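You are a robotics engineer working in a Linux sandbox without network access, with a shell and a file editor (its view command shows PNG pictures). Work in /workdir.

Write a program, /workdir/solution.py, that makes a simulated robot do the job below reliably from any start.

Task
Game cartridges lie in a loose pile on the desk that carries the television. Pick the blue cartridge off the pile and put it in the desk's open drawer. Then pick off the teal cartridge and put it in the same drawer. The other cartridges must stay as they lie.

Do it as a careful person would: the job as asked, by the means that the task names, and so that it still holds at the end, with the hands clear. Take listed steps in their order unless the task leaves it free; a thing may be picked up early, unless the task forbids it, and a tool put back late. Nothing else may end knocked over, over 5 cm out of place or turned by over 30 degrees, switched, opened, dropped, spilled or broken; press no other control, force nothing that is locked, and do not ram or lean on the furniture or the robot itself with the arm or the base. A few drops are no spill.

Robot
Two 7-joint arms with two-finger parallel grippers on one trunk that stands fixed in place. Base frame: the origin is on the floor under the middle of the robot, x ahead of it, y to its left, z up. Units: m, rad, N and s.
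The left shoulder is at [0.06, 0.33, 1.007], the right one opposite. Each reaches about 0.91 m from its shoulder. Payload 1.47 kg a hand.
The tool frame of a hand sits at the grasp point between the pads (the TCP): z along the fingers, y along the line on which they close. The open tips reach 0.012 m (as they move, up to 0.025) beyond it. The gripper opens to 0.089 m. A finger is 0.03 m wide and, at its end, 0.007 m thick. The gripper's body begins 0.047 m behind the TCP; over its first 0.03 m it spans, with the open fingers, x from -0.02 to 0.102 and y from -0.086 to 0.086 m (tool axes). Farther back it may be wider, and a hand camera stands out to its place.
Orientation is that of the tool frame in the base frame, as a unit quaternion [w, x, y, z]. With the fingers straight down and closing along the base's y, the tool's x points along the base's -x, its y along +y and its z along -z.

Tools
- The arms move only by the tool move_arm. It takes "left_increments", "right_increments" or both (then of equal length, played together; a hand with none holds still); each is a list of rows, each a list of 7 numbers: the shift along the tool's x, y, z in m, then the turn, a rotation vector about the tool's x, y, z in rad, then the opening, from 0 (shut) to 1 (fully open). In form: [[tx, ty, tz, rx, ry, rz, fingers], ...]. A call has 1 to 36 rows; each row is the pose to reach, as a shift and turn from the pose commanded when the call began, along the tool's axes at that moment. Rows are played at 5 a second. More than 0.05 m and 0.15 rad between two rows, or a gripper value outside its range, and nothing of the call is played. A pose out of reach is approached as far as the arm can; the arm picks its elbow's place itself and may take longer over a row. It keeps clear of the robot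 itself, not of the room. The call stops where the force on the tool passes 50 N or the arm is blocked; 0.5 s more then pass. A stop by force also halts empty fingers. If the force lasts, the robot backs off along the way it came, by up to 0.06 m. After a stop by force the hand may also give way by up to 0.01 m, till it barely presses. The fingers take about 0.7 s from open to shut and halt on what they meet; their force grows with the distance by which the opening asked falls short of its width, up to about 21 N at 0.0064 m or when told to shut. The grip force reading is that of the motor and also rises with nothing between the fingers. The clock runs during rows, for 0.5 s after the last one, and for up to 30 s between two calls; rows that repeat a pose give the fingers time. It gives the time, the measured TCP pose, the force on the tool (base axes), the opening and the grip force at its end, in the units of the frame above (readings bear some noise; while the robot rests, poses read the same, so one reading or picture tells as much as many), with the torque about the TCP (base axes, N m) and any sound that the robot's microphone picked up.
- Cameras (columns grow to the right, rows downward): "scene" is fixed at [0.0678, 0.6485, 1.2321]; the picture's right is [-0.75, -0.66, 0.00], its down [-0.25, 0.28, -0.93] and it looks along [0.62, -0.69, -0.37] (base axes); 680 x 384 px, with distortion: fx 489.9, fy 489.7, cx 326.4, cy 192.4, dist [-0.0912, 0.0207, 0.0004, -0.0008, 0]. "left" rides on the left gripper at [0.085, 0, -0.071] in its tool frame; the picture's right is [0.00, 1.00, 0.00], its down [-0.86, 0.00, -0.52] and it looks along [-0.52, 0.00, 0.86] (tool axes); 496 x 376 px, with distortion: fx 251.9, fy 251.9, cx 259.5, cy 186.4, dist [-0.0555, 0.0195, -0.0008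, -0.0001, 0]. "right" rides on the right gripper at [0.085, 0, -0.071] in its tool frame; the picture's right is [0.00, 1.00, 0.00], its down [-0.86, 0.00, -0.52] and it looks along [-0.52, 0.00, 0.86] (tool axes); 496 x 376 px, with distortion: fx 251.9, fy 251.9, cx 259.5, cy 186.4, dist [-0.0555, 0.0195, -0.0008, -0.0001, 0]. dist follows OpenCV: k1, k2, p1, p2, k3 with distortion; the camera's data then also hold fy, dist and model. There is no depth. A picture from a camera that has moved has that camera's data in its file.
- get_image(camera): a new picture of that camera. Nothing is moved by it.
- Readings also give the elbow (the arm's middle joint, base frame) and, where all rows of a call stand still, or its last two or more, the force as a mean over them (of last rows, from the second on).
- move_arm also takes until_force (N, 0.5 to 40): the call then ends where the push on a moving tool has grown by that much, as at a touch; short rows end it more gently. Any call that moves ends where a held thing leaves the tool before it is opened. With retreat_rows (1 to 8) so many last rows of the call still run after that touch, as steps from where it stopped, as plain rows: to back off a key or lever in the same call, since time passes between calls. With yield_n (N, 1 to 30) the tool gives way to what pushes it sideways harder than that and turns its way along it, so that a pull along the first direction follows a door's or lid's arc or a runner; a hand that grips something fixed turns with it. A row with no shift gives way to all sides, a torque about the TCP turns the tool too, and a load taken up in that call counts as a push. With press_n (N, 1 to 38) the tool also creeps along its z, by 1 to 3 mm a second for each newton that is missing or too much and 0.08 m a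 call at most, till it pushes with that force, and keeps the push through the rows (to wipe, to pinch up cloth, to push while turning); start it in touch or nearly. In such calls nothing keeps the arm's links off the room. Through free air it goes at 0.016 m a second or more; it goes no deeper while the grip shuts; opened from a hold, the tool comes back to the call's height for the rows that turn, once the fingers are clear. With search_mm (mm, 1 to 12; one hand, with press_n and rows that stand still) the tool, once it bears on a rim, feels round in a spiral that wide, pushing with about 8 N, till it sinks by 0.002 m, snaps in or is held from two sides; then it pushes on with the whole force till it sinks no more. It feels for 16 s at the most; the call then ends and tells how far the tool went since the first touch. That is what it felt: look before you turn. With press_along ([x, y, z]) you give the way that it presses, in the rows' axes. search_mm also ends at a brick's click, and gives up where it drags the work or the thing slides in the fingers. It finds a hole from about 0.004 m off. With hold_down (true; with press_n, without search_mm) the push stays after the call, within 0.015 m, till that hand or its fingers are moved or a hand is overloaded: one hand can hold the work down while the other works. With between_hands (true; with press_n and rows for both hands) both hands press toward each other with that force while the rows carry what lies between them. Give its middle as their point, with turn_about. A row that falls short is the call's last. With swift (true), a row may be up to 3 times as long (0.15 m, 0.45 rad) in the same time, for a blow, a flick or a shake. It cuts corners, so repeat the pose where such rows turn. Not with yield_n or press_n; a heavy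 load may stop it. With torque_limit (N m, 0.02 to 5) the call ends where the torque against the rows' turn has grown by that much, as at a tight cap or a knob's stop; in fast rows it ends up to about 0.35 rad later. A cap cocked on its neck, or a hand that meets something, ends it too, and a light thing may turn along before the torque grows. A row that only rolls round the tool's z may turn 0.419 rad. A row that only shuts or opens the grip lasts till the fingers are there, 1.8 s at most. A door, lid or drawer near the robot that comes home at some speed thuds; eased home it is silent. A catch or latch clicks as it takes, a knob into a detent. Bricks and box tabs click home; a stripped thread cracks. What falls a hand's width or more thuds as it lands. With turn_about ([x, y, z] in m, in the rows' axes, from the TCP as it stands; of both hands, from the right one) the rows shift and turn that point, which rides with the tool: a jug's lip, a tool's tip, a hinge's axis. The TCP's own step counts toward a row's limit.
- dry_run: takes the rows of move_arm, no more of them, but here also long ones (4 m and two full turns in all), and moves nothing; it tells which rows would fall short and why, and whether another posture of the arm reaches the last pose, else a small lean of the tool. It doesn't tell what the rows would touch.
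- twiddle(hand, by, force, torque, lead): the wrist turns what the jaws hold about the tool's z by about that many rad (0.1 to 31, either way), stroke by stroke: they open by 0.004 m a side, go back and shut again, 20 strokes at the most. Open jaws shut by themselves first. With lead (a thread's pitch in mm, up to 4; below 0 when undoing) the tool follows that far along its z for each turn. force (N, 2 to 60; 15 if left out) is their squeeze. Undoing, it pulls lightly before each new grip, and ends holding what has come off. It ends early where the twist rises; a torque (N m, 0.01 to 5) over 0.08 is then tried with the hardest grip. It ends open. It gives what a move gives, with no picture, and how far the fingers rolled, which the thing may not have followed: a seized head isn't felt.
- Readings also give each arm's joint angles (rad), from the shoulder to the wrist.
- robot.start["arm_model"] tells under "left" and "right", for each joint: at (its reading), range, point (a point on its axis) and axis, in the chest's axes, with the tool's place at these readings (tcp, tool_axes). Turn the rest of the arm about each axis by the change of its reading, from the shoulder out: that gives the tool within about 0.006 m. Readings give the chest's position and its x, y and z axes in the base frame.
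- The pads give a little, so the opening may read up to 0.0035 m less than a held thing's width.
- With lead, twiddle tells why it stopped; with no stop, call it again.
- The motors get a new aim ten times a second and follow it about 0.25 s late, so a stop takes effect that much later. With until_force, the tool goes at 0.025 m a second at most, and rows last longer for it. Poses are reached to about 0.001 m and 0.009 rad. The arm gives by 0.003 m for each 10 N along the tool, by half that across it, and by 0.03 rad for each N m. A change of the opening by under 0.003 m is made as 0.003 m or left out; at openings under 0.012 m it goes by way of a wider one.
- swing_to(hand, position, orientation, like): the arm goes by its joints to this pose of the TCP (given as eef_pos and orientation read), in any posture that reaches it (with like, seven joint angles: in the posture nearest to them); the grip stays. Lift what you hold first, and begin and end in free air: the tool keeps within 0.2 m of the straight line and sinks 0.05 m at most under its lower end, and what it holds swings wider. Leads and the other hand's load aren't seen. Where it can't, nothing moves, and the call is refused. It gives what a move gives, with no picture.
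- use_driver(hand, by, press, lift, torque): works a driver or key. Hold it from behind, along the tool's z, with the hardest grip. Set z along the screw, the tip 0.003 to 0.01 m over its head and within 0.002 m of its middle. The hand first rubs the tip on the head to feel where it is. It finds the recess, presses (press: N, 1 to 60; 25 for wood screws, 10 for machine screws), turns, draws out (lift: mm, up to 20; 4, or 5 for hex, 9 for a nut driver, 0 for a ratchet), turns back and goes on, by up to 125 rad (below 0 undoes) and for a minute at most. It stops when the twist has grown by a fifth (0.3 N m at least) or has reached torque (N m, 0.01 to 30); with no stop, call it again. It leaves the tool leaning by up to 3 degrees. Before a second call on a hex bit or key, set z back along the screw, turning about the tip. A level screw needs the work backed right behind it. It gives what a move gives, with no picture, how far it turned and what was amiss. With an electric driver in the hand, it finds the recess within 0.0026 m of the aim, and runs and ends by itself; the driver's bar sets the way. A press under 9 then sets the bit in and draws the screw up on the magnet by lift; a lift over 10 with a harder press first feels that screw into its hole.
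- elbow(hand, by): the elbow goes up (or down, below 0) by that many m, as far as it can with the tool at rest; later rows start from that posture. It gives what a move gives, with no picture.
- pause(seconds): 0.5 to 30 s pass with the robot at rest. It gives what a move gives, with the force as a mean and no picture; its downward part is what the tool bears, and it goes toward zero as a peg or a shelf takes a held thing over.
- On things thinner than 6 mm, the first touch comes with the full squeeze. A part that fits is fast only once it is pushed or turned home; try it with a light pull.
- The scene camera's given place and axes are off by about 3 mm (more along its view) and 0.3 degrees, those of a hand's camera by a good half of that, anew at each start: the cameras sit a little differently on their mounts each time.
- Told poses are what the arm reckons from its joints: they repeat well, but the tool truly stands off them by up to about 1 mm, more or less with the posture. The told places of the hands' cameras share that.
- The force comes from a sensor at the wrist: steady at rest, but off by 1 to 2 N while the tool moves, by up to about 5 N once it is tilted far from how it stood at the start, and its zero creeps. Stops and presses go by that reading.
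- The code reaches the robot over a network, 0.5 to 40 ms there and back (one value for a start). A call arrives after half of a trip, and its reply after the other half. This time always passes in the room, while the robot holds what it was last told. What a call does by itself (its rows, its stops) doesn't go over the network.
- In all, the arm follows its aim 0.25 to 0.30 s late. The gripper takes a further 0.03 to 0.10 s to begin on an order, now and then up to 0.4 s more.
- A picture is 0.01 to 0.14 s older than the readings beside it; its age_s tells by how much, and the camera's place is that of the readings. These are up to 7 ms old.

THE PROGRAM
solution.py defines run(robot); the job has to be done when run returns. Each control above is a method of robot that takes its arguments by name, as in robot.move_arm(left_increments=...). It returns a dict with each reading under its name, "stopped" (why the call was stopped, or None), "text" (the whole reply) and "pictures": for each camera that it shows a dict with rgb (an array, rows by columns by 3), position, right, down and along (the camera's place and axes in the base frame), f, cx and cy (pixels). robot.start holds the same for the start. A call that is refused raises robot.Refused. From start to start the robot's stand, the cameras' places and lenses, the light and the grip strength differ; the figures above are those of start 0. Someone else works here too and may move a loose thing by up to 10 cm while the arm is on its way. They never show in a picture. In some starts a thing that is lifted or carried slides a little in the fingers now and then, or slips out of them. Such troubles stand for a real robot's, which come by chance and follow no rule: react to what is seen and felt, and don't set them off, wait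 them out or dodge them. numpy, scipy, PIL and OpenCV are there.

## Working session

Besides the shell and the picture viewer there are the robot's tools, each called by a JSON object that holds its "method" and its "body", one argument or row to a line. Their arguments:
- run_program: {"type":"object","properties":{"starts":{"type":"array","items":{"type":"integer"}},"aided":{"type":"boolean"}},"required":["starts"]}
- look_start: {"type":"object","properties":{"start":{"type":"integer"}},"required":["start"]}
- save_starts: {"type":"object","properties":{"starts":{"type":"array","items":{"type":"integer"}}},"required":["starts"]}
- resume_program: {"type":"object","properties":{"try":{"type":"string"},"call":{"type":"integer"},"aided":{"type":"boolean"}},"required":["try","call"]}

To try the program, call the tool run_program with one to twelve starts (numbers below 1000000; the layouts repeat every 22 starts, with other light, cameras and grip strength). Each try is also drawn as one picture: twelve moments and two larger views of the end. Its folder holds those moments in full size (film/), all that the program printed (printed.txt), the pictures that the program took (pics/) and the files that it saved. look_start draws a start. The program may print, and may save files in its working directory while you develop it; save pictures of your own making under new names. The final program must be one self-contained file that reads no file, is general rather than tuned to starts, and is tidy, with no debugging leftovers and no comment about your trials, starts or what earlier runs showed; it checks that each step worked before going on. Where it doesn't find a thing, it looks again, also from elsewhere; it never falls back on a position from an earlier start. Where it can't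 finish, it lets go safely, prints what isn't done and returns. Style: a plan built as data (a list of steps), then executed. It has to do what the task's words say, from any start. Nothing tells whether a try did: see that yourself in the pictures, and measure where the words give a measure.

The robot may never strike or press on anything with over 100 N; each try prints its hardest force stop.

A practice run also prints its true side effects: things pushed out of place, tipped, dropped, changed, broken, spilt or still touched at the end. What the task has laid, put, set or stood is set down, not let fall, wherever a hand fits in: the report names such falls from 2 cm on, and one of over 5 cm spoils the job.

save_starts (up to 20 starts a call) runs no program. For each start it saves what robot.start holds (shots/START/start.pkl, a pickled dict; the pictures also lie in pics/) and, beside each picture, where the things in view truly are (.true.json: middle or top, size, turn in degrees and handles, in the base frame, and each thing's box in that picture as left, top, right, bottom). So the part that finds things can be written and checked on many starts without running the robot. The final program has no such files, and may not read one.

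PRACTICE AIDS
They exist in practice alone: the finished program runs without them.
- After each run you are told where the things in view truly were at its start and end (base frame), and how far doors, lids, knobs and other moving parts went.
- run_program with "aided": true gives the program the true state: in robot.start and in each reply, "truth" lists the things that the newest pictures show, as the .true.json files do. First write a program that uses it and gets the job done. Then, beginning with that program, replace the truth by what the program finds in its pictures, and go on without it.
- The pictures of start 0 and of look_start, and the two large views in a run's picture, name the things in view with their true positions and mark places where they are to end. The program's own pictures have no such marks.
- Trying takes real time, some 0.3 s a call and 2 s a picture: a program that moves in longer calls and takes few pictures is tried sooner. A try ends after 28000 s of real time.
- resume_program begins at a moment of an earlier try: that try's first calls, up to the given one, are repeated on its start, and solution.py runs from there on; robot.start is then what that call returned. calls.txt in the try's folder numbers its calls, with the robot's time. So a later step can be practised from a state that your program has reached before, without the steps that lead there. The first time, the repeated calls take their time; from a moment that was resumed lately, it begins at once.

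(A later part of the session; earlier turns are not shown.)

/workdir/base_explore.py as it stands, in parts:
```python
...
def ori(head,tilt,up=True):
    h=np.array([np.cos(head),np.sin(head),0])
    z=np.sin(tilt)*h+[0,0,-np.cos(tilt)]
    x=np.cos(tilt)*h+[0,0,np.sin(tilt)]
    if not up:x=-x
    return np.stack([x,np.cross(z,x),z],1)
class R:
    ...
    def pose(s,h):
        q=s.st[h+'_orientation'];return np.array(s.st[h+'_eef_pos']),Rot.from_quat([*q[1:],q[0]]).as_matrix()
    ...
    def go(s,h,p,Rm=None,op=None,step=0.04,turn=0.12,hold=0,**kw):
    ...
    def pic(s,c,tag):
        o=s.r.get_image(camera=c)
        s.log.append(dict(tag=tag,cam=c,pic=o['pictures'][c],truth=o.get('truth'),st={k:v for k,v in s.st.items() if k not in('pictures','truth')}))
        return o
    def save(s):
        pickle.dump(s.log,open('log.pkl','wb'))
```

View /workdir/view/a.png

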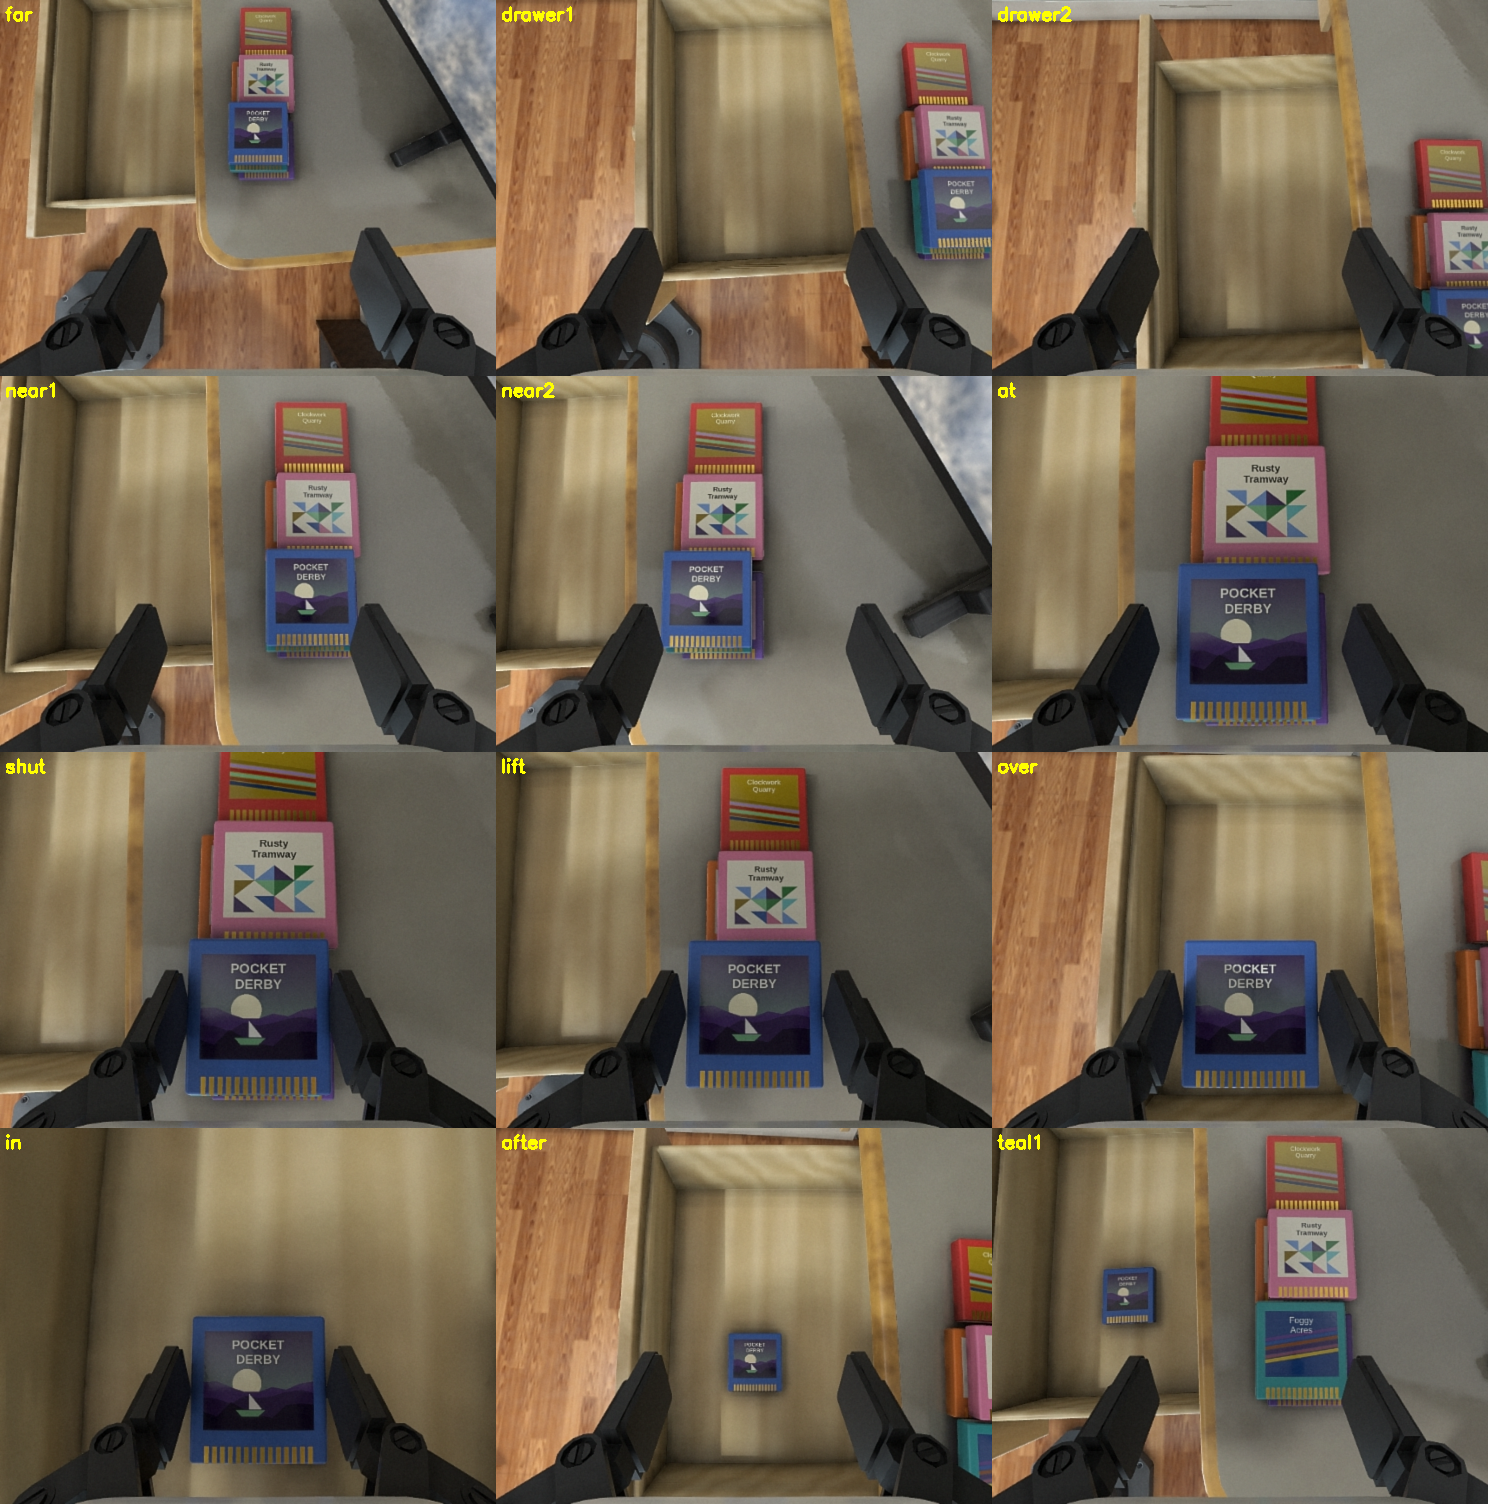

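View /workdir/view/show.png

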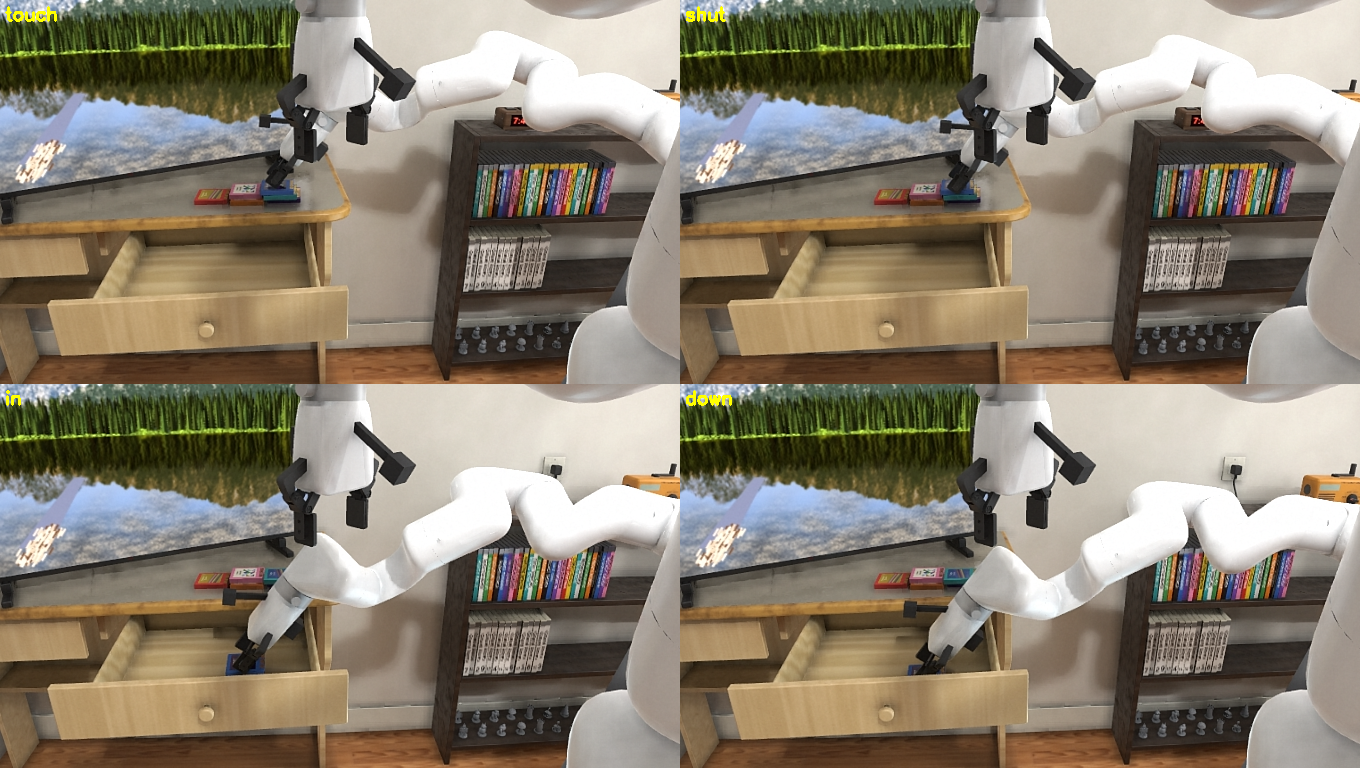

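```bash
cd /workdir; cat base_explore.py > solution.py; cat >> solution.py <<'E'
def carts(o):
    return [t for t in o['truth'] if t['name']=='game cartridge']
def run(robot):
    r=R(robot);T=robot.start['truth']
    b=np.array(T[0]['centre']);o=np.array([t for t in T if 'top' in t][0]['top'])
    a=np.radians(48);u=np.array([np.cos(a),np.sin(a),0]);v=np.array([np.sin(a),-np.cos(a),0]);Z=np.array([0,0,1.])
    hd=np.radians(45);h=np.array([np.cos(hd),np.sin(hd),0]);y=np.array([h[1],-h[0],0])
    Rg=ori(hd,np.radians(38));Rp=ori(a,np.radians(38))
    def tr(x,tag):
        print('  TRUE',tag,[(t['centre'],t['yaw'],t['tilt']) for t in carts(x)][:6],'rel',np.round(1000*(np.array(carts(x)[idx]['centre'])-r.pose('right')[0]),1))
        if 'sound' in x['text'] or 'left the' in x['text']: print(x['text'])
    idx=0
    x=r.go('right',b-0.12*h+0.18*Z,Rg);tr(r.pic('right','far'),'far')
    r.go('right',o-0.15*u-0.03*v+0.3*Z,Rg);r.pic('right','drawer1')
    r.go('right',o-0.07*u+0.06*v+0.3*Z,Rg);r.pic('right','drawer2')
    for idx,uu,off in [(0,-0.045,-0.012),(1,-0.10,0.012)]:
        b=np.array(carts(r.pic('scene','s'))[idx]['centre'])
        r.go('right',b-0.03*h+0.09*Z-0.035*y,Rg,op=1);tr(r.pic('right',f'near1_{idx}'),'n1')
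        r.go('right',b-0.03*h+0.09*Z+0.035*y,Rg);x=r.pic('right',f'near2_{idx}');tr(x,'n2')
        b=np.array(carts(x)[idx]['centre'])
        r.go('right',b+0.05*Z+off*h,Rg);x=r.pic('right',f'pre_{idx}');tr(x,'pre')
        b=np.array(carts(x)[idx]['centre'])+off*h
        x=r.go('right',b+0.019*Z,Rg,step=0.005,until_force=4.0);tr(x,'at')
        x=r.go('right',b+0.019*Z,Rg,op=0.65,hold=4);tr(x,'shut')
        x=r.go('right',b+0.03*Z,Rg,step=0.01);tr(x,'lift0')
        x=r.go('right',b+0.06*Z,Rg,step=0.01);tr(r.pic('right',f'lift_{idx}'),'lift')
        pl=o+uu*u-0.03*v
        x=r.go('right',np.r_[pl[:2],b[2]+0.06],Rp,step=0.03);tr(x,'over')
        x=r.go('right',pl+0.06*Z,Rp,step=0.01,until_force=6.0);tr(r.pic('right',f'in_{idx}'),'in')
        x=r.go('right',pl+0.015*Z,Rp,step=0.003,until_force=2.0);tr(x,'down')
        p,_=r.pose('right')
        r.go('right',p,None,op=0.92,hold=4)
        r.go('right',p+0.2*Z,None,step=0.02);tr(r.pic('right',f'after_{idx}'),'after')
    r.save()
E
```

```text
(no output)
```

{"method": "run_program", "body": {
  "starts": [0,1,2,3,4,5],
  "aided": true
}}

```text
start 0: the program ran to its end; ended at 61 s after 44 calls; force stops 0; side effects: none; picture: runs/004_start0/film.png
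truly, at the start (base frame, m): game cartridge middle [0.843, -0.055, 0.83], turned -45.0 degrees; near maple desk drawer compartment top [0.804, 0.156, 0.678], turned -132.0 degrees; game cartridge middle [0.838, -0.06, 0.818], turned -45.0 degrees; game cartridge middle [0.9, -0.012, 0.818], turned -45.0 degrees
truly, at the end (base frame, m): game cartridge middle [0.762, 0.151, 0.684], turned -42.0 degrees; near maple desk drawer compartment top [0.804, 0.156, 0.678], turned -132.0 degrees; game cartridge middle [0.709, 0.094, 0.684], turned -43.0 degrees; game cartridge middle [0.9, -0.012, 0.818], turned -45.0 degrees; game cartridge middle [0.891, -0.007, 0.806], turned -45.0 degrees; game cartridge middle [0.84, -0.073, 0.806], turned -45.0 degrees; near maple desk drawer middle [0.783, 0.178, 0.699], slid to 0.28 (shut 0.0, open 0.28); game cartridge middle [0.956, 0.044, 0.806], turned -45.0 degrees
truly, parts that move: near maple desk drawer slides from 0 (shut) to 280 (open) mm: 280 at the start, 280 to 280 on the way, 280 at the end
0)] rel [ -7.6  -9.1 -18.1]
go right [ 0.8465 -0.0515  0.848 ] err [-0.3 -0.1  0.3] 0.0102 F [-0.4, -0.7, -0.3] op 0.07 21.5 stop None t 45.2 []
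  TRUE lift0 [([0.762, 0.151, 0.684], -42.0, 90), ([0.839, -0.061, 0.83], -45.0, 90), ([0.9, -0.012, 0.818], -45.0, 90), ([0.84, -0.073, 0.806], -45.0, 90), ([0.891, -0.007, 0.806], -45.0, 90), ([0.956, 0.044, 0.806], -45.0, 90)] rel [ -7.2  -9.4 -18.3]
go right [ 0.8465 -0.0515  0.878 ] err [ 0.3 -0.5 -0.9] 0.0057 F [-0.1, -0.5, -0.9] op 0.07 21.1 stop None t 46.4 []
  TRUE lift [([0.762, 0.151, 0.684], -42.0, 90), ([0.839, -0.061, 0.859], -45.0, 91), ([0.9, -0.012, 0.818], -45.0, 90), ([0.84, -0.073, 0.806], -45.0, 90), ([0.891, -0.007, 0.806], -45.0, 90), ([0.956, 0.044, 0.806], -45.0, 90)] rel [ -7.8  -9.  -18.1]
go right [0.7148 0.1018 0.878 ] err [0.6 1.2 1.6] 0.007 F [-0.2, -0.3, -0.7] op 0.07 20.9 stop None t 48.7 []
  TRUE over [([0.762, 0.151, 0.684], -42.0, 90), ([0.708, 0.094, 0.86], -42.0, 88), ([0.9, -0.012, 0.818], -45.0, 90), ([0.891, -0.007, 0.806], -45.0, 90), ([0.84, -0.073, 0.806], -45.0, 90), ([0.956, 0.044, 0.806], -45.0, 90)] rel [ -7.4  -9.  -19.6]
go right [0.7148 0.1018 0.738 ] err [-0.3 -0.5  0.7] 0.005 F [-0.5, -0.6, -0.2] op 0.07 20.8 stop None t 54.9 []
  TRUE in [([0.762, 0.151, 0.684], -42.0, 90), ([0.708, 0.092, 0.719], -42.0, 88), ([0.9, -0.012, 0.818], -45.0, 90), ([0.891, -0.007, 0.806], -45.0, 90), ([0.84, -0.073, 0.806], -45.0, 90), ([0.956, 0.044, 0.806], -45.0, 90)] rel [ -6.5  -9.3 -19.7]
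go right [0.7148 0.1018 0.693 ] err [-0.2 -0.1 30.3] 0.004 F [-0.2, 0.1, 1.0] op 0.07 21.0 stop stopped in row 8 (right hand): the force on the tool changed by as much as was asked; the commanded pose now lies on the row's line, as far along as the tool got t 56.9 []
  TRUE down [([0.762, 0.151, 0.684], -42.0, 90), ([0.708, 0.093, 0.704], -42.0, 88), ([0.9, -0.012, 0.818], -45.0, 90), ([0.891, -0.007, 0.806], -45.0, 90), ([0.84, -0.073, 0.806], -45.0, 90), ([0.956, 0.044, 0.806], -45.0, 90)] rel [ -6.6  -8.7 -19.3]
go right [0.7146 0.1017 0.7233] err [-0.1 -0.2  0.4] 0.0029 F [1.0, 0.1, 1.6] op 0.0821 0.1 stop None t 58.7 []
go right [0.7146 0.1017 0.9233] err [-0.9 -0.1 -0.4] 0.0038 F [0.2, -0.3, -0.1] op 0.0821 0.1 stop None t 61.2 []
  TRUE after [([0.762, 0.151, 0.684], -42.0, 90), ([0.709, 0.094, 0.684], -43.0, 90), ([0.9, -0.012, 0.818], -45.0, 90), ([0.891, -0.007, 0.806], -45.0, 90), ([0.84, -0.073, 0.806], -45.0, 90), ([0.956, 0.044, 0.806], -45.0, 90)] rel [  -4.7   -7.6 -238.9]

start 1: the program ran to its end; ended at 63 s after 44 calls; force stops 0; side effects: none; picture: runs/004_start1/film.png
truly, at the start (base frame, m): game cartridge middle [0.737, -0.02, 0.83], turned -45.0 degrees; near maple desk drawer compartment top [0.698, 0.192, 0.678], turned -132.0 degrees; game cartridge middle [0.732, -0.024, 0.818], turned -45.0 degrees; game cartridge middle [0.794, 0.023, 0.818], turned -45.0 degrees
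truly, at the end (base frame, m): game cartridge middle [0.654, 0.19, 0.684], turned -42.0 degrees; near maple desk drawer compartment top [0.698, 0.192, 0.678], turned -132.0 degrees; game cartridge middle [0.598, 0.128, 0.684], turned -43.0 degrees; game cartridge middle [0.794, 0.023, 0.818], turned -45.0 degrees; game cartridge middle [0.785, 0.029, 0.806], turned -45.0 degrees; game cartridge middle [0.734, -0.037, 0.806], turned -45.0 degrees; near maple desk drawer middle [0.677, 0.214, 0.699], slid to 0.28 (shut 0.0, open 0.28); game cartridge middle [0.85, 0.08, 0.806], turned -45.0 degrees
truly, parts that move: television source button slides from 0 (shut) to 3 (open) mm: -0 at the start, -0 to -0 on the way, -0 at the end; television power button slides from 0 (shut) to 3 (open) mm: -0 at the start, -0 to -0 on the way, -0 at the end; near maple desk drawer slides from 0 (shut) to 280 (open) mm: 280 at the start, 280 to 280 on the way, 280 at the end
0.85, 0.08, 0.806], -45.0, 90)] rel [ -9.3  -7.1 -18.8]
go right [ 0.7405 -0.0155  0.848 ] err [-0.1  0.6  0.2] 0.0091 F [-0.1, 0.0, -0.6] op 0.07 28.3 stop None t 46.3 []
  TRUE lift0 [([0.654, 0.19, 0.684], -42.0, 90), ([0.731, -0.022, 0.829], -45.0, 91), ([0.794, 0.023, 0.818], -45.0, 90), ([0.734, -0.037, 0.806], -45.0, 90), ([0.785, 0.029, 0.806], -45.0, 90), ([0.85, 0.08, 0.806], -45.0, 90)] rel [ -9.4  -7.1 -19.2]
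go right [ 0.7405 -0.0155  0.878 ] err [0.3 0.3 0.1] 0.0059 F [0.3, -0.1, -0.5] op 0.07 28.2 stop None t 47.5 []
  TRUE lift [([0.654, 0.19, 0.684], -42.0, 90), ([0.732, -0.023, 0.859], -45.0, 90), ([0.794, 0.023, 0.818], -45.0, 90), ([0.734, -0.037, 0.806], -45.0, 90), ([0.785, 0.029, 0.806], -45.0, 90), ([0.85, 0.08, 0.806], -45.0, 90)] rel [ -8.8  -7.8 -19.1]
go right [0.6088 0.1378 0.878 ] err [-0.9 -0.2  0. ] 0.0034 F [0.1, 0.0, -0.6] op 0.07 28.0 stop None t 49.6 []
  TRUE over [([0.654, 0.19, 0.684], -42.0, 90), ([0.599, 0.13, 0.859], -42.0, 90), ([0.794, 0.023, 0.818], -45.0, 90), ([0.785, 0.029, 0.806], -45.0, 90), ([0.734, -0.037, 0.806], -45.0, 90), ([0.85, 0.08, 0.806], -45.0, 90)] rel [ -8.9  -7.6 -19. ]
go right [0.6088 0.1378 0.738 ] err [ 0.8 -0.4  0.3] 0.0044 F [0.1, 0.1, -0.3] op 0.07 27.8 stop None t 55.9 []
  TRUE in [([0.654, 0.19, 0.684], -42.0, 90), ([0.601, 0.13, 0.72], -42.0, 90), ([0.794, 0.023, 0.818], -45.0, 90), ([0.785, 0.029, 0.806], -45.0, 90), ([0.734, -0.037, 0.806], -45.0, 90), ([0.85, 0.08, 0.806], -45.0, 90)] rel [ -8.6  -7.4 -18.3]
go right [0.6088 0.1378 0.693 ] err [ 0.8 -0.5 30.2] 0.0057 F [0.0, -0.7, 0.8] op 0.07 28.0 stop stopped in row 8 (right hand): the force on the tool changed by as much as was asked; the commanded pose now lies on the row's line, as far along as the tool got t 58.0 []
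  TRUE down [([0.654, 0.19, 0.684], -42.0, 90), ([0.601, 0.129, 0.704], -42.0, 90), ([0.794, 0.023, 0.818], -45.0, 90), ([0.785, 0.029, 0.806], -45.0, 90), ([0.734, -0.037, 0.806], -45.0, 90), ([0.85, 0.08, 0.806], -45.0, 90)] rel [ -8.6  -8.3 -19.2]
go right [0.6096 0.1373 0.7232] err [0. 0. 0.] 0.0 F [0.2, 0.0, 0.2] op 0.082 0.0 stop None t 59.8 []
go right [0.6096 0.1373 0.9232] err [-1.1 -1.2  0. ] 0.0049 F [0.1, 0.0, -0.2] op 0.082 0.0 stop None t 62.5 []
  TRUE after [([0.654, 0.19, 0.684], -42.0, 90), ([0.598, 0.128, 0.684], -43.0, 90), ([0.794, 0.023, 0.818], -45.0, 90), ([0.785, 0.029, 0.806], -45.0, 90), ([0.734, -0.037, 0.806], -45.0, 90), ([0.85, 0.08, 0.806], -45.0, 90)] rel [ -10.5   -8.1 -239.2]

start 2: the program ran to its end; ended at 61 s after 44 calls; force stops 0; side effects: game cartridge was let fall 2 cm into its place; picture: runs/004_start2/film.png
truly, at the start (base frame, m): game cartridge middle [0.772, -0.055, 0.83], turned -45.0 degrees; near maple desk drawer compartment top [0.733, 0.157, 0.678], turned -132.0 degrees; game cartridge middle [0.768, -0.059, 0.818], turned -45.0 degrees; game cartridge middle [0.829, -0.012, 0.818], turned -45.0 degrees
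truly, at the end (base frame, m): game cartridge middle [0.689, 0.151, 0.684], turned -44.0 degrees; near maple desk drawer compartment top [0.733, 0.157, 0.678], turned -132.0 degrees; game cartridge middle [0.634, 0.095, 0.684], turned -44.0 degrees; game cartridge middle [0.829, -0.012, 0.818], turned -45.0 degrees; game cartridge middle [0.821, -0.006, 0.806], turned -45.0 degrees; game cartridge middle [0.769, -0.072, 0.806], turned -45.0 degrees; near maple desk drawer middle [0.713, 0.179, 0.699], slid to 0.28 (shut 0.0, open 0.28); game cartridge middle [0.886, 0.045, 0.806], turned -45.0 degrees
truly, parts that move: near maple desk drawer slides from 0 (shut) to 280 (open) mm: 280 at the start, 280 to 280 on the way, 280 at the end
go right [ 0.7755 -0.0515  0.848 ] err [-0.3  0.3 -0.3] 0.0089 F [1.3, -0.7, 0.3] op 0.0699 28.0 stop None t 45.5 []
  TRUE lift0 [([0.689, 0.151, 0.684], -44.0, 90), ([0.766, -0.059, 0.828], -45.0, 90), ([0.829, -0.012, 0.818], -45.0, 90), ([0.769, -0.072, 0.806], -45.0, 90), ([0.821, -0.006, 0.806], -45.0, 90), ([0.886, 0.045, 0.806], -45.0, 90)] rel [ -9.2  -7.8 -19.7]
go right [ 0.7755 -0.0515  0.878 ] err [-0.2  0.4  0.5] 0.0077 F [0.8, -0.6, 0.4] op 0.0699 27.9 stop None t 46.9 []
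  TRUE lift [([0.689, 0.151, 0.684], -44.0, 90), ([0.766, -0.059, 0.859], -44.0, 90), ([0.829, -0.012, 0.818], -45.0, 90), ([0.769, -0.072, 0.806], -45.0, 90), ([0.821, -0.006, 0.806], -45.0, 90), ([0.886, 0.045, 0.806], -45.0, 90)] rel [ -9.3  -7.9 -19.5]
go right [0.6438 0.1028 0.878 ] err [ 0.8 -1.   0.3] 0.0074 F [1.0, -1.1, 0.4] op 0.0699 28.1 stop None t 48.9 []
  TRUE over [([0.689, 0.151, 0.684], -44.0, 90), ([0.636, 0.094, 0.859], -42.0, 90), ([0.829, -0.012, 0.818], -45.0, 90), ([0.821, -0.006, 0.806], -45.0, 90), ([0.769, -0.072, 0.806], -45.0, 90), ([0.886, 0.045, 0.806], -45.0, 90)] rel [ -8.6  -7.8 -19.3]
go right [0.6438 0.1028 0.738 ] err [-1.6 -0.3 -0.1] 0.0059 F [0.9, -0.8, 0.3] op 0.0699 27.6 stop None t 55.0 []
  TRUE in [([0.689, 0.151, 0.684], -44.0, 90), ([0.633, 0.094, 0.719], -41.0, 90), ([0.829, -0.012, 0.818], -45.0, 90), ([0.821, -0.006, 0.806], -45.0, 90), ([0.769, -0.072, 0.806], -45.0, 90), ([0.886, 0.045, 0.806], -45.0, 90)] rel [ -9.2  -8.5 -18.9]
go right [0.6438 0.1028 0.693 ] err [-0.5 -0.1 31.9] 0.0071 F [0.9, -0.8, 0.4] op 0.0699 28.1 stop stopped in row 7 (right hand): the force on the tool changed by as much as was asked; the commanded pose now lies on the row's line, as far along as the tool got t 56.9 []
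  TRUE down [([0.689, 0.151, 0.684], -44.0, 90), ([0.634, 0.094, 0.705], -41.0, 90), ([0.829, -0.012, 0.818], -45.0, 90), ([0.821, -0.006, 0.806], -45.0, 90), ([0.769, -0.072, 0.806], -45.0, 90), ([0.886, 0.045, 0.806], -45.0, 90)] rel [ -9.3  -8.7 -19.9]
go right [0.6433 0.1027 0.7249] err [ 0.  -0.2  0. ] 0.0027 F [0.9, -0.6, 0.8] op 0.0819 0.0 stop None t 58.6 []
go right [0.6433 0.1027 0.9249] err [-0.9  0.7 -0.5] 0.0027 F [0.9, -0.7, 0.5] op 0.0819 0.0 stop None t 61.4 []
  TRUE after [([0.689, 0.151, 0.684], -44.0, 90), ([0.634, 0.095, 0.684], -44.0, 90), ([0.829, -0.012, 0.818], -45.0, 90), ([0.821, -0.006, 0.806], -45.0, 90), ([0.769, -0.072, 0.806], -45.0, 90), ([0.886, 0.045, 0.806], -45.0, 90)] rel [  -8.4   -8.4 -240.4]

start 3: the program ran to its end; ended at 59 s after 44 calls; force stops 0; side effects: none; picture: runs/004_start3/film.png
truly, at the start (base frame, m): game cartridge middle [0.843, -0.055, 0.83], turned -45.0 degrees; near maple desk drawer compartment top [0.804, 0.157, 0.678], turned -132.0 degrees; game cartridge middle [0.838, -0.059, 0.818], turned -45.0 degrees; game cartridge middle [0.9, -0.012, 0.818], turned -45.0 degrees
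truly, at the end (base frame, m): game cartridge middle [0.759, 0.152, 0.684], turned -42.0 degrees; near maple desk drawer compartment top [0.804, 0.157, 0.678], turned -132.0 degrees; game cartridge middle [0.708, 0.095, 0.684], turned -41.0 degrees; game cartridge middle [0.9, -0.012, 0.818], turned -45.0 degrees; game cartridge middle [0.891, -0.006, 0.806], turned -45.0 degrees; game cartridge middle [0.84, -0.069, 0.806], turned -46.0 degrees; near maple desk drawer middle [0.783, 0.179, 0.699], slid to 0.28 (shut 0.0, open 0.28); game cartridge middle [0.956, 0.045, 0.806], turned -45.0 degrees
truly, parts that move: near maple desk drawer slides from 0 (shut) to 280 (open) mm: 280 at the start, 280 to 280 on the way, 280 at the end
045, 0.806], -45.0, 90)] rel [ -8.4  -8.3 -18.9]
go right [ 0.8465 -0.0505  0.848 ] err [ 0.  -0.8 -1. ] 0.0071 F [1.0, 1.0, 0.7] op 0.07 25.4 stop None t 43.0 []
  TRUE lift0 [([0.759, 0.152, 0.684], -42.0, 90), ([0.838, -0.059, 0.828], -45.0, 90), ([0.9, -0.012, 0.818], -45.0, 90), ([0.84, -0.069, 0.806], -46.0, 90), ([0.891, -0.006, 0.806], -45.0, 90), ([0.956, 0.045, 0.806], -45.0, 90)] rel [ -8.5  -7.7 -19. ]
go right [ 0.8465 -0.0505  0.878 ] err [-0.2 -0.3  0.7] 0.005 F [1.1, 0.9, 1.1] op 0.07 25.6 stop None t 44.3 []
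  TRUE lift [([0.759, 0.152, 0.684], -42.0, 90), ([0.838, -0.059, 0.86], -45.0, 90), ([0.9, -0.012, 0.818], -45.0, 90), ([0.84, -0.069, 0.806], -46.0, 90), ([0.891, -0.006, 0.806], -45.0, 90), ([0.956, 0.045, 0.806], -45.0, 90)] rel [ -8.3  -8.2 -18.7]
go right [0.7148 0.1028 0.878 ] err [-1.1  0.6  0.5] 0.0035 F [0.7, 1.1, 0.7] op 0.07 26.1 stop None t 46.4 []
  TRUE over [([0.759, 0.152, 0.684], -42.0, 90), ([0.706, 0.095, 0.858], -42.0, 86), ([0.9, -0.012, 0.818], -45.0, 90), ([0.891, -0.006, 0.806], -45.0, 90), ([0.84, -0.069, 0.806], -46.0, 90), ([0.956, 0.045, 0.806], -45.0, 90)] rel [ -7.7  -8.4 -20.5]
go right [0.7148 0.1028 0.738 ] err [0.2 0.2 0.5] 0.002 F [0.7, 1.0, 0.7] op 0.07 25.6 stop None t 52.6 []
  TRUE in [([0.759, 0.152, 0.684], -42.0, 90), ([0.707, 0.095, 0.718], -42.0, 86), ([0.9, -0.012, 0.818], -45.0, 90), ([0.891, -0.006, 0.806], -45.0, 90), ([0.84, -0.069, 0.806], -46.0, 90), ([0.956, 0.045, 0.806], -45.0, 90)] rel [ -8.   -8.  -20.5]
go right [0.7148 0.1028 0.693 ] err [ 0.7 -1.  31.7] 0.0019 F [1.0, 0.7, 1.6] op 0.07 26.2 stop stopped in row 7 (right hand): the force on the tool changed by as much as was asked; the commanded pose now lies on the row's line, as far along as the tool got t 54.5 []
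  TRUE down [([0.759, 0.152, 0.684], -42.0, 90), ([0.708, 0.094, 0.704], -42.0, 86), ([0.9, -0.012, 0.818], -45.0, 90), ([0.891, -0.006, 0.806], -45.0, 90), ([0.84, -0.069, 0.806], -46.0, 90), ([0.956, 0.045, 0.806], -45.0, 90)] rel [ -7.5  -7.8 -20.7]
go right [0.7155 0.1018 0.7247] err [-0.7  0.7  0.1] 0.0 F [1.1, 0.7, 1.1] op 0.082 0.0 stop None t 56.3 []
go right [0.7155 0.1018 0.9247] err [0.2 0.5 0.1] 0.0028 F [1.0, 0.7, 1.3] op 0.082 0.1 stop None t 59.0 []
  TRUE after [([0.759, 0.152, 0.684], -42.0, 90), ([0.708, 0.095, 0.684], -41.0, 90), ([0.9, -0.012, 0.818], -45.0, 90), ([0.891, -0.006, 0.806], -45.0, 90), ([0.84, -0.069, 0.806], -46.0, 90), ([0.956, 0.045, 0.806], -45.0, 90)] rel [  -7.7   -7.3 -240.8]

start 4: the program ran to its end; ended at 62 s after 44 calls; force stops 0; side effects: none; picture: runs/004_start4/film.png
truly, at the start (base frame, m): game cartridge middle [0.737, -0.019, 0.83], turned -45.0 degrees; near maple desk drawer compartment top [0.698, 0.192, 0.678], turned -132.0 degrees; game cartridge middle [0.732, -0.024, 0.818], turned -45.0 degrees; game cartridge middle [0.794, 0.023, 0.818], turned -45.0 degrees
truly, at the end (base frame, m): game cartridge middle [0.652, 0.188, 0.684], turned -42.0 degrees; near maple desk drawer compartment top [0.698, 0.192, 0.678], turned -132.0 degrees; game cartridge middle [0.6, 0.129, 0.684], turned -39.0 degrees; game cartridge middle [0.794, 0.024, 0.818], turned -45.0 degrees; game cartridge middle [0.786, 0.03, 0.806], turned -45.0 degrees; game cartridge middle [0.734, -0.037, 0.806], turned -45.0 degrees; near maple desk drawer middle [0.677, 0.214, 0.699], slid to 0.28 (shut 0.0, open 0.28); game cartridge middle [0.85, 0.08, 0.806], turned -45.0 degrees
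truly, parts that move: television source button slides from 0 (shut) to 3 (open) mm: -0 at the start, -0 to -0 on the way, -0 at the end; television power button slides from 0 (shut) to 3 (open) mm: -0 at the start, -0 to -0 on the way, -0 at the end; near maple desk drawer slides from 0 (shut) to 280 (open) mm: 280 at the start, 280 to 280 on the way, 280 at the end
 -45.0, 90)] rel [ -8.6  -7.9 -18.8]
go right [ 0.7405 -0.0155  0.848 ] err [-0.1 -0.4 -0.3] 0.0077 F [0.0, 0.5, -0.3] op 0.0699 20.6 stop None t 45.9 []
  TRUE lift0 [([0.652, 0.188, 0.684], -42.0, 90), ([0.732, -0.024, 0.829], -44.0, 90), ([0.794, 0.024, 0.818], -45.0, 90), ([0.734, -0.037, 0.806], -45.0, 90), ([0.786, 0.03, 0.806], -45.0, 90), ([0.85, 0.08, 0.806], -45.0, 90)] rel [ -8.4  -8.1 -18.7]
go right [ 0.7405 -0.0155  0.878 ] err [-0.3  0.2  0.7] 0.0046 F [-0.4, 0.1, 0.1] op 0.0699 20.7 stop None t 47.2 []
  TRUE lift [([0.652, 0.188, 0.684], -42.0, 90), ([0.731, -0.023, 0.86], -45.0, 90), ([0.794, 0.024, 0.818], -45.0, 90), ([0.734, -0.037, 0.806], -45.0, 90), ([0.786, 0.03, 0.806], -45.0, 90), ([0.85, 0.08, 0.806], -45.0, 90)] rel [ -9.2  -7.7 -18.7]
go right [0.6088 0.1378 0.878 ] err [-0.5  0.3 -0.8] 0.0057 F [-0.1, 0.2, -0.2] op 0.0699 21.2 stop None t 49.4 []
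  TRUE over [([0.652, 0.188, 0.684], -42.0, 90), ([0.6, 0.129, 0.858], -41.0, 90), ([0.794, 0.024, 0.818], -45.0, 90), ([0.786, 0.03, 0.806], -45.0, 90), ([0.734, -0.037, 0.806], -45.0, 90), ([0.85, 0.08, 0.806], -45.0, 90)] rel [ -8.3  -9.1 -19.2]
go right [0.6088 0.1378 0.738 ] err [ 1.2 -0.8  0.5] 0.0041 F [-0.1, -0.1, -0.2] op 0.0699 20.9 stop None t 55.5 []
  TRUE in [([0.652, 0.188, 0.684], -42.0, 90), ([0.602, 0.128, 0.72], -41.0, 90), ([0.794, 0.024, 0.818], -45.0, 90), ([0.786, 0.03, 0.806], -45.0, 90), ([0.734, -0.037, 0.806], -45.0, 90), ([0.85, 0.08, 0.806], -45.0, 90)] rel [ -8.   -9.  -18.5]
go right [0.6088 0.1378 0.693 ] err [ 0.4 -1.  31.7] 0.0031 F [-0.4, -1.0, 1.1] op 0.0699 20.8 stop stopped in row 7 (right hand): the force on the tool changed by as much as was asked; the commanded pose now lies on the row's line, as far along as the tool got t 57.5 []
  TRUE down [([0.652, 0.188, 0.684], -42.0, 90), ([0.601, 0.128, 0.706], -41.0, 90), ([0.794, 0.024, 0.818], -45.0, 90), ([0.786, 0.03, 0.806], -45.0, 90), ([0.734, -0.037, 0.806], -45.0, 90), ([0.85, 0.08, 0.806], -45.0, 90)] rel [ -8.2  -8.8 -18.7]
go right [0.6092 0.1368 0.7247] err [0.7 1.  0.2] 0.0034 F [0.0, -0.1, 0.2] op 0.0821 0.1 stop None t 59.3 []
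go right [0.6092 0.1368 0.9247] err [-1.2 -0.5 -0.5] 0.0 F [-0.2, 0.3, -0.1] op 0.0821 0.0 stop None t 61.9 []
  TRUE after [([0.652, 0.188, 0.684], -42.0, 90), ([0.6, 0.129, 0.684], -39.0, 90), ([0.794, 0.024, 0.818], -45.0, 90), ([0.786, 0.03, 0.806], -45.0, 90), ([0.734, -0.037, 0.806], -45.0, 90), ([0.85, 0.08, 0.806], -45.0, 90)] rel [  -8.    -7.3 -240.2]

start 5: the program ran to its end; ended at 61 s after 44 calls; force stops 0; side effects: none; picture: runs/004_start5/film.png
truly, at the start (base frame, m): game cartridge middle [0.772, -0.055, 0.83], turned -45.0 degrees; near maple desk drawer compartment top [0.733, 0.157, 0.678], turned -132.0 degrees; game cartridge middle [0.768, -0.059, 0.818], turned -45.0 degrees; game cartridge middle [0.829, -0.012, 0.818], turned -45.0 degrees; game cartridge middle [0.769, -0.072, 0.806], turned -45.0 degrees
truly, at the end (base frame, m): game cartridge middle [0.637, 0.097, 0.696], turned -43.0 degrees; near maple desk drawer compartment top [0.733, 0.157, 0.678], turned -132.0 degrees; game cartridge middle [0.636, 0.094, 0.684], turned -41.0 degrees; game cartridge middle [0.829, -0.012, 0.818], turned -45.0 degrees; game cartridge middle [0.821, -0.006, 0.806], turned -45.0 degrees; game cartridge middle [0.769, -0.072, 0.806], turned -45.0 degrees; near maple desk drawer middle [0.713, 0.179, 0.699], slid to 0.28 (shut 0.0, open 0.28); game cartridge middle [0.886, 0.045, 0.806], turned -45.0 degrees
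truly, parts that move: television power button slides from 0 (shut) to 3 (open) mm: -0 at the start, -0 to -0 on the way, -0 at the end; near maple desk drawer slides from 0 (shut) to 280 (open) mm: 280 at the start, 280 to 280 on the way, 280 at the end
.3  -9.3 -18.9]
go right [ 0.7755 -0.0505  0.848 ] err [-0.2  0.4  0.1] 0.0084 F [-0.2, -0.3, -1.0] op 0.07 28.2 stop None t 45.5 []
  TRUE lift0 [([0.77, -0.056, 0.841], -45.0, 90), ([0.767, -0.059, 0.829], -46.0, 90), ([0.829, -0.012, 0.818], -45.0, 90), ([0.769, -0.072, 0.806], -45.0, 90), ([0.821, -0.006, 0.806], -45.0, 90), ([0.886, 0.045, 0.806], -45.0, 90)] rel [ -8.3  -8.9 -19.1]
go right [ 0.7755 -0.0505  0.878 ] err [ 0.5 -0.3  0.6] 0.0041 F [0.1, -0.1, -1.1] op 0.07 28.3 stop None t 46.6 []
  TRUE lift [([0.771, -0.057, 0.872], -45.0, 90), ([0.768, -0.06, 0.86], -45.0, 90), ([0.829, -0.012, 0.818], -45.0, 90), ([0.769, -0.072, 0.806], -45.0, 90), ([0.821, -0.006, 0.806], -45.0, 90), ([0.886, 0.045, 0.806], -45.0, 90)] rel [ -8.   -9.2 -18.6]
go right [0.6438 0.1028 0.878 ] err [-0.6 -0.8  0.3] 0.0046 F [0.1, -0.5, -0.7] op 0.07 27.8 stop None t 48.6 []
  TRUE over [([0.639, 0.096, 0.87], -42.0, 88), ([0.636, 0.093, 0.858], -42.0, 88), ([0.829, -0.012, 0.818], -45.0, 90), ([0.821, -0.006, 0.806], -45.0, 90), ([0.769, -0.072, 0.806], -45.0, 90), ([0.886, 0.045, 0.806], -45.0, 90)] rel [ -7.2  -9.  -20.3]
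go right [0.6438 0.1028 0.738 ] err [-0.7  0.8  0. ] 0.0093 F [-0.1, 0.0, -0.6] op 0.07 27.5 stop None t 54.8 []
  TRUE in [([0.638, 0.097, 0.73], -42.0, 87), ([0.636, 0.095, 0.718], -42.0, 87), ([0.829, -0.012, 0.818], -45.0, 90), ([0.821, -0.006, 0.806], -45.0, 90), ([0.769, -0.072, 0.806], -45.0, 90), ([0.886, 0.045, 0.806], -45.0, 90)] rel [ -7.1  -8.6 -20. ]
go right [0.6438 0.1028 0.693 ] err [-0.4  0.2 31. ] 0.0076 F [-0.4, -0.1, 0.5] op 0.07 27.5 stop stopped in row 7 (right hand): the force on the tool changed by as much as was asked; the commanded pose now lies on the row's line, as far along as the tool got t 56.9 []
  TRUE down [([0.639, 0.097, 0.716], -42.0, 88), ([0.636, 0.094, 0.704], -42.0, 88), ([0.829, -0.012, 0.818], -45.0, 90), ([0.821, -0.006, 0.806], -45.0, 90), ([0.769, -0.072, 0.806], -45.0, 90), ([0.886, 0.045, 0.806], -45.0, 90)] rel [ -7.4  -9.  -20. ]
go right [0.6434 0.103  0.724 ] err [0. 0. 0.] 0.0 F [-0.3, -0.5, -0.2] op 0.0824 0.2 stop None t 58.6 []
go right [0.6434 0.103  0.924 ] err [-0.5 -0.1  0.1] 0.0 F [-0.1, -0.1, 0.0] op 0.0824 0.1 stop None t 61.2 []
  TRUE after [([0.637, 0.097, 0.696], -43.0, 90), ([0.636, 0.094, 0.684], -41.0, 90), ([0.829, -0.012, 0.818], -45.0, 90), ([0.821, -0.006, 0.806], -45.0, 90), ([0.769, -0.072, 0.806], -45.0, 90), ([0.886, 0.045, 0.806], -45.0, 90)] rel [  -6.9   -8.9 -240.1]
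```

```bash
cd /workdir; for s in 0 1 2 3 4 5; do echo == $s; grep -A0 "TRUE" runs/004_start$s/printed.txt | sed -E 's/^  TRUE (\w+) \[(\([^)]*\)).*rel/\1 \2 rel/' | sed -n 4,12p; done; sed -n 8,26p runs/004_start5/printed.txt | cut -c1-250 | grep -v TRUE
```

```text
== 0
--
n2 ([0.843, -0.055, 0.83], -45.0, 90) rel [ -4.3  46.3 -90.2]
--
pre ([0.843, -0.055, 0.83], -45.0, 90) rel [  8.3   9.  -49.3]
--
at ([0.843, -0.055, 0.83], -45.0, 90) rel [  8.8   8.9 -19.3]
--
shut ([0.845, -0.054, 0.831], -45.0, 90) rel [ 10.2   9.4 -18.1]
--
== 1
--
n2 ([0.737, -0.02, 0.83], -45.0, 90) rel [ -3.6  45.7 -90. ]
--
pre ([0.737, -0.02, 0.83], -45.0, 90) rel [  7.8   8.9 -49. ]
--
at ([0.737, -0.02, 0.83], -45.0, 90) rel [  7.9   9.6 -18.8]
--
shut ([0.736, -0.018, 0.83], -45.0, 90) rel [  8.   10.6 -20.2]
--
== 2
--
n2 ([0.772, -0.055, 0.83], -45.0, 90) rel [ -3.4  45.5 -89.5]
--
pre ([0.772, -0.055, 0.83], -45.0, 90) rel [  8.3   9.4 -50.4]
--
at ([0.772, -0.055, 0.83], -45.0, 90) rel [  8.4   8.7 -18.7]
--
shut ([0.772, -0.054, 0.83], -45.0, 90) rel [  8.6   9.6 -19. ]
--
== 3
--
n2 ([0.843, -0.055, 0.83], -45.0, 90) rel [ -3.2  46.  -90. ]
--
pre ([0.843, -0.055, 0.83], -45.0, 90) rel [  8.4   8.4 -49. ]
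--
at ([0.843, -0.055, 0.83], -45.0, 90) rel [  8.1   8.7 -19.8]
--
shut ([0.843, -0.055, 0.83], -45.0, 90) rel [  8.    8.3 -20.2]
--
== 4
--
n2 ([0.737, -0.019, 0.83], -45.0, 90) rel [ -3.4  45.1 -89.7]
--
pre ([0.737, -0.019, 0.83], -45.0, 90) rel [  8.3   9.1 -49.7]
--
at ([0.737, -0.019, 0.83], -45.0, 90) rel [  8.5   7.6 -19.8]
--
shut ([0.736, -0.019, 0.83], -45.0, 90) rel [  7.6   8.9 -19.6]
--
== 5
--
n2 ([0.772, -0.055, 0.83], -45.0, 90) rel [ -3.8  45.8 -89.9]
--
pre ([0.772, -0.055, 0.83], -45.0, 90) rel [  8.5   8.  -49.7]
--
at ([0.772, -0.055, 0.83], -45.0, 90) rel [  9.1   9.  -20.1]
--
shut ([0.773, -0.055, 0.83], -45.0, 90) rel [  9.2   8.4 -19.8]
--
go right [ 0.7635 -0.0635  0.88  ] err [-0.   0.5 -0.3] 0.0037 F [-0.1, -0.4, -0.1] op 0.0887 0.0 stop None t 13.4 []
go right [ 0.7635 -0.0635  0.849 ] err [-0.6 -0.5  1.1] 0.0063 F [0.3, -0.5, 0.0] op 0.0887 0.0 stop None t 15.4 []
go right [ 0.7635 -0.0635  0.849 ] err [0.3 0.1 0.8] 0.0023 F [0.0, -0.3, 2.3] op 0.07 27.5 stop None t 17.0 []
go right [ 0.7635 -0.0635  0.86  ] err [-0.   0.6 -1. ] 0.0072 F [0.2, -0.2, -0.3] op 0.07 27.8 stop None t 18.1 []
go right [ 0.7635 -0.0635  0.89  ] err [-0.3 -0.6  0.1] 0.0032 F [0.0, -0.4, 0.0] op 0.058 0.0 stop stopped in row 4 (right hand): the held thing left the tool; the commanded pose is now the measured one t 19.5 []
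go right [0.6806 0.1436 0.89  ] err [-0.5  0.1 -0.4] 0.0031 F [-0.4, -0.4, 0.2] op 0.058 0.0 stop None t 21.9 []
go right [0.6806 0.1436 0.738 ] err [ 0.  -0.3 -0.6] 0.0035 F [0.2, -0.4, -0.1] op 0.058 0.0 stop None t 28.5 []
go right [0.6806 0.1436 0.693 ] err [ 1.1  0.3 11.1] 0.0035 F [0.3, -0.2, 0.5] op 0.058 0.1 stop stopped in row 14 (right hand): the force on the tool changed by as much as was asked; the commanded pose now lies on the row's line, as far along as the
go right [0.6817 0.1439 0.7041] err [-0.6  0.5  0. ] 0.0 F [-0.1, -0.1, 0.4] op 0.0821 0.1 stop None t 33.6 []
go right [0.6817 0.1439 0.9041] err [-0.3 -0.6  0.3] 0.0 F [-0.1, -0.4, -0.3] op 0.0821 0.1 stop None t 36.4 []
```

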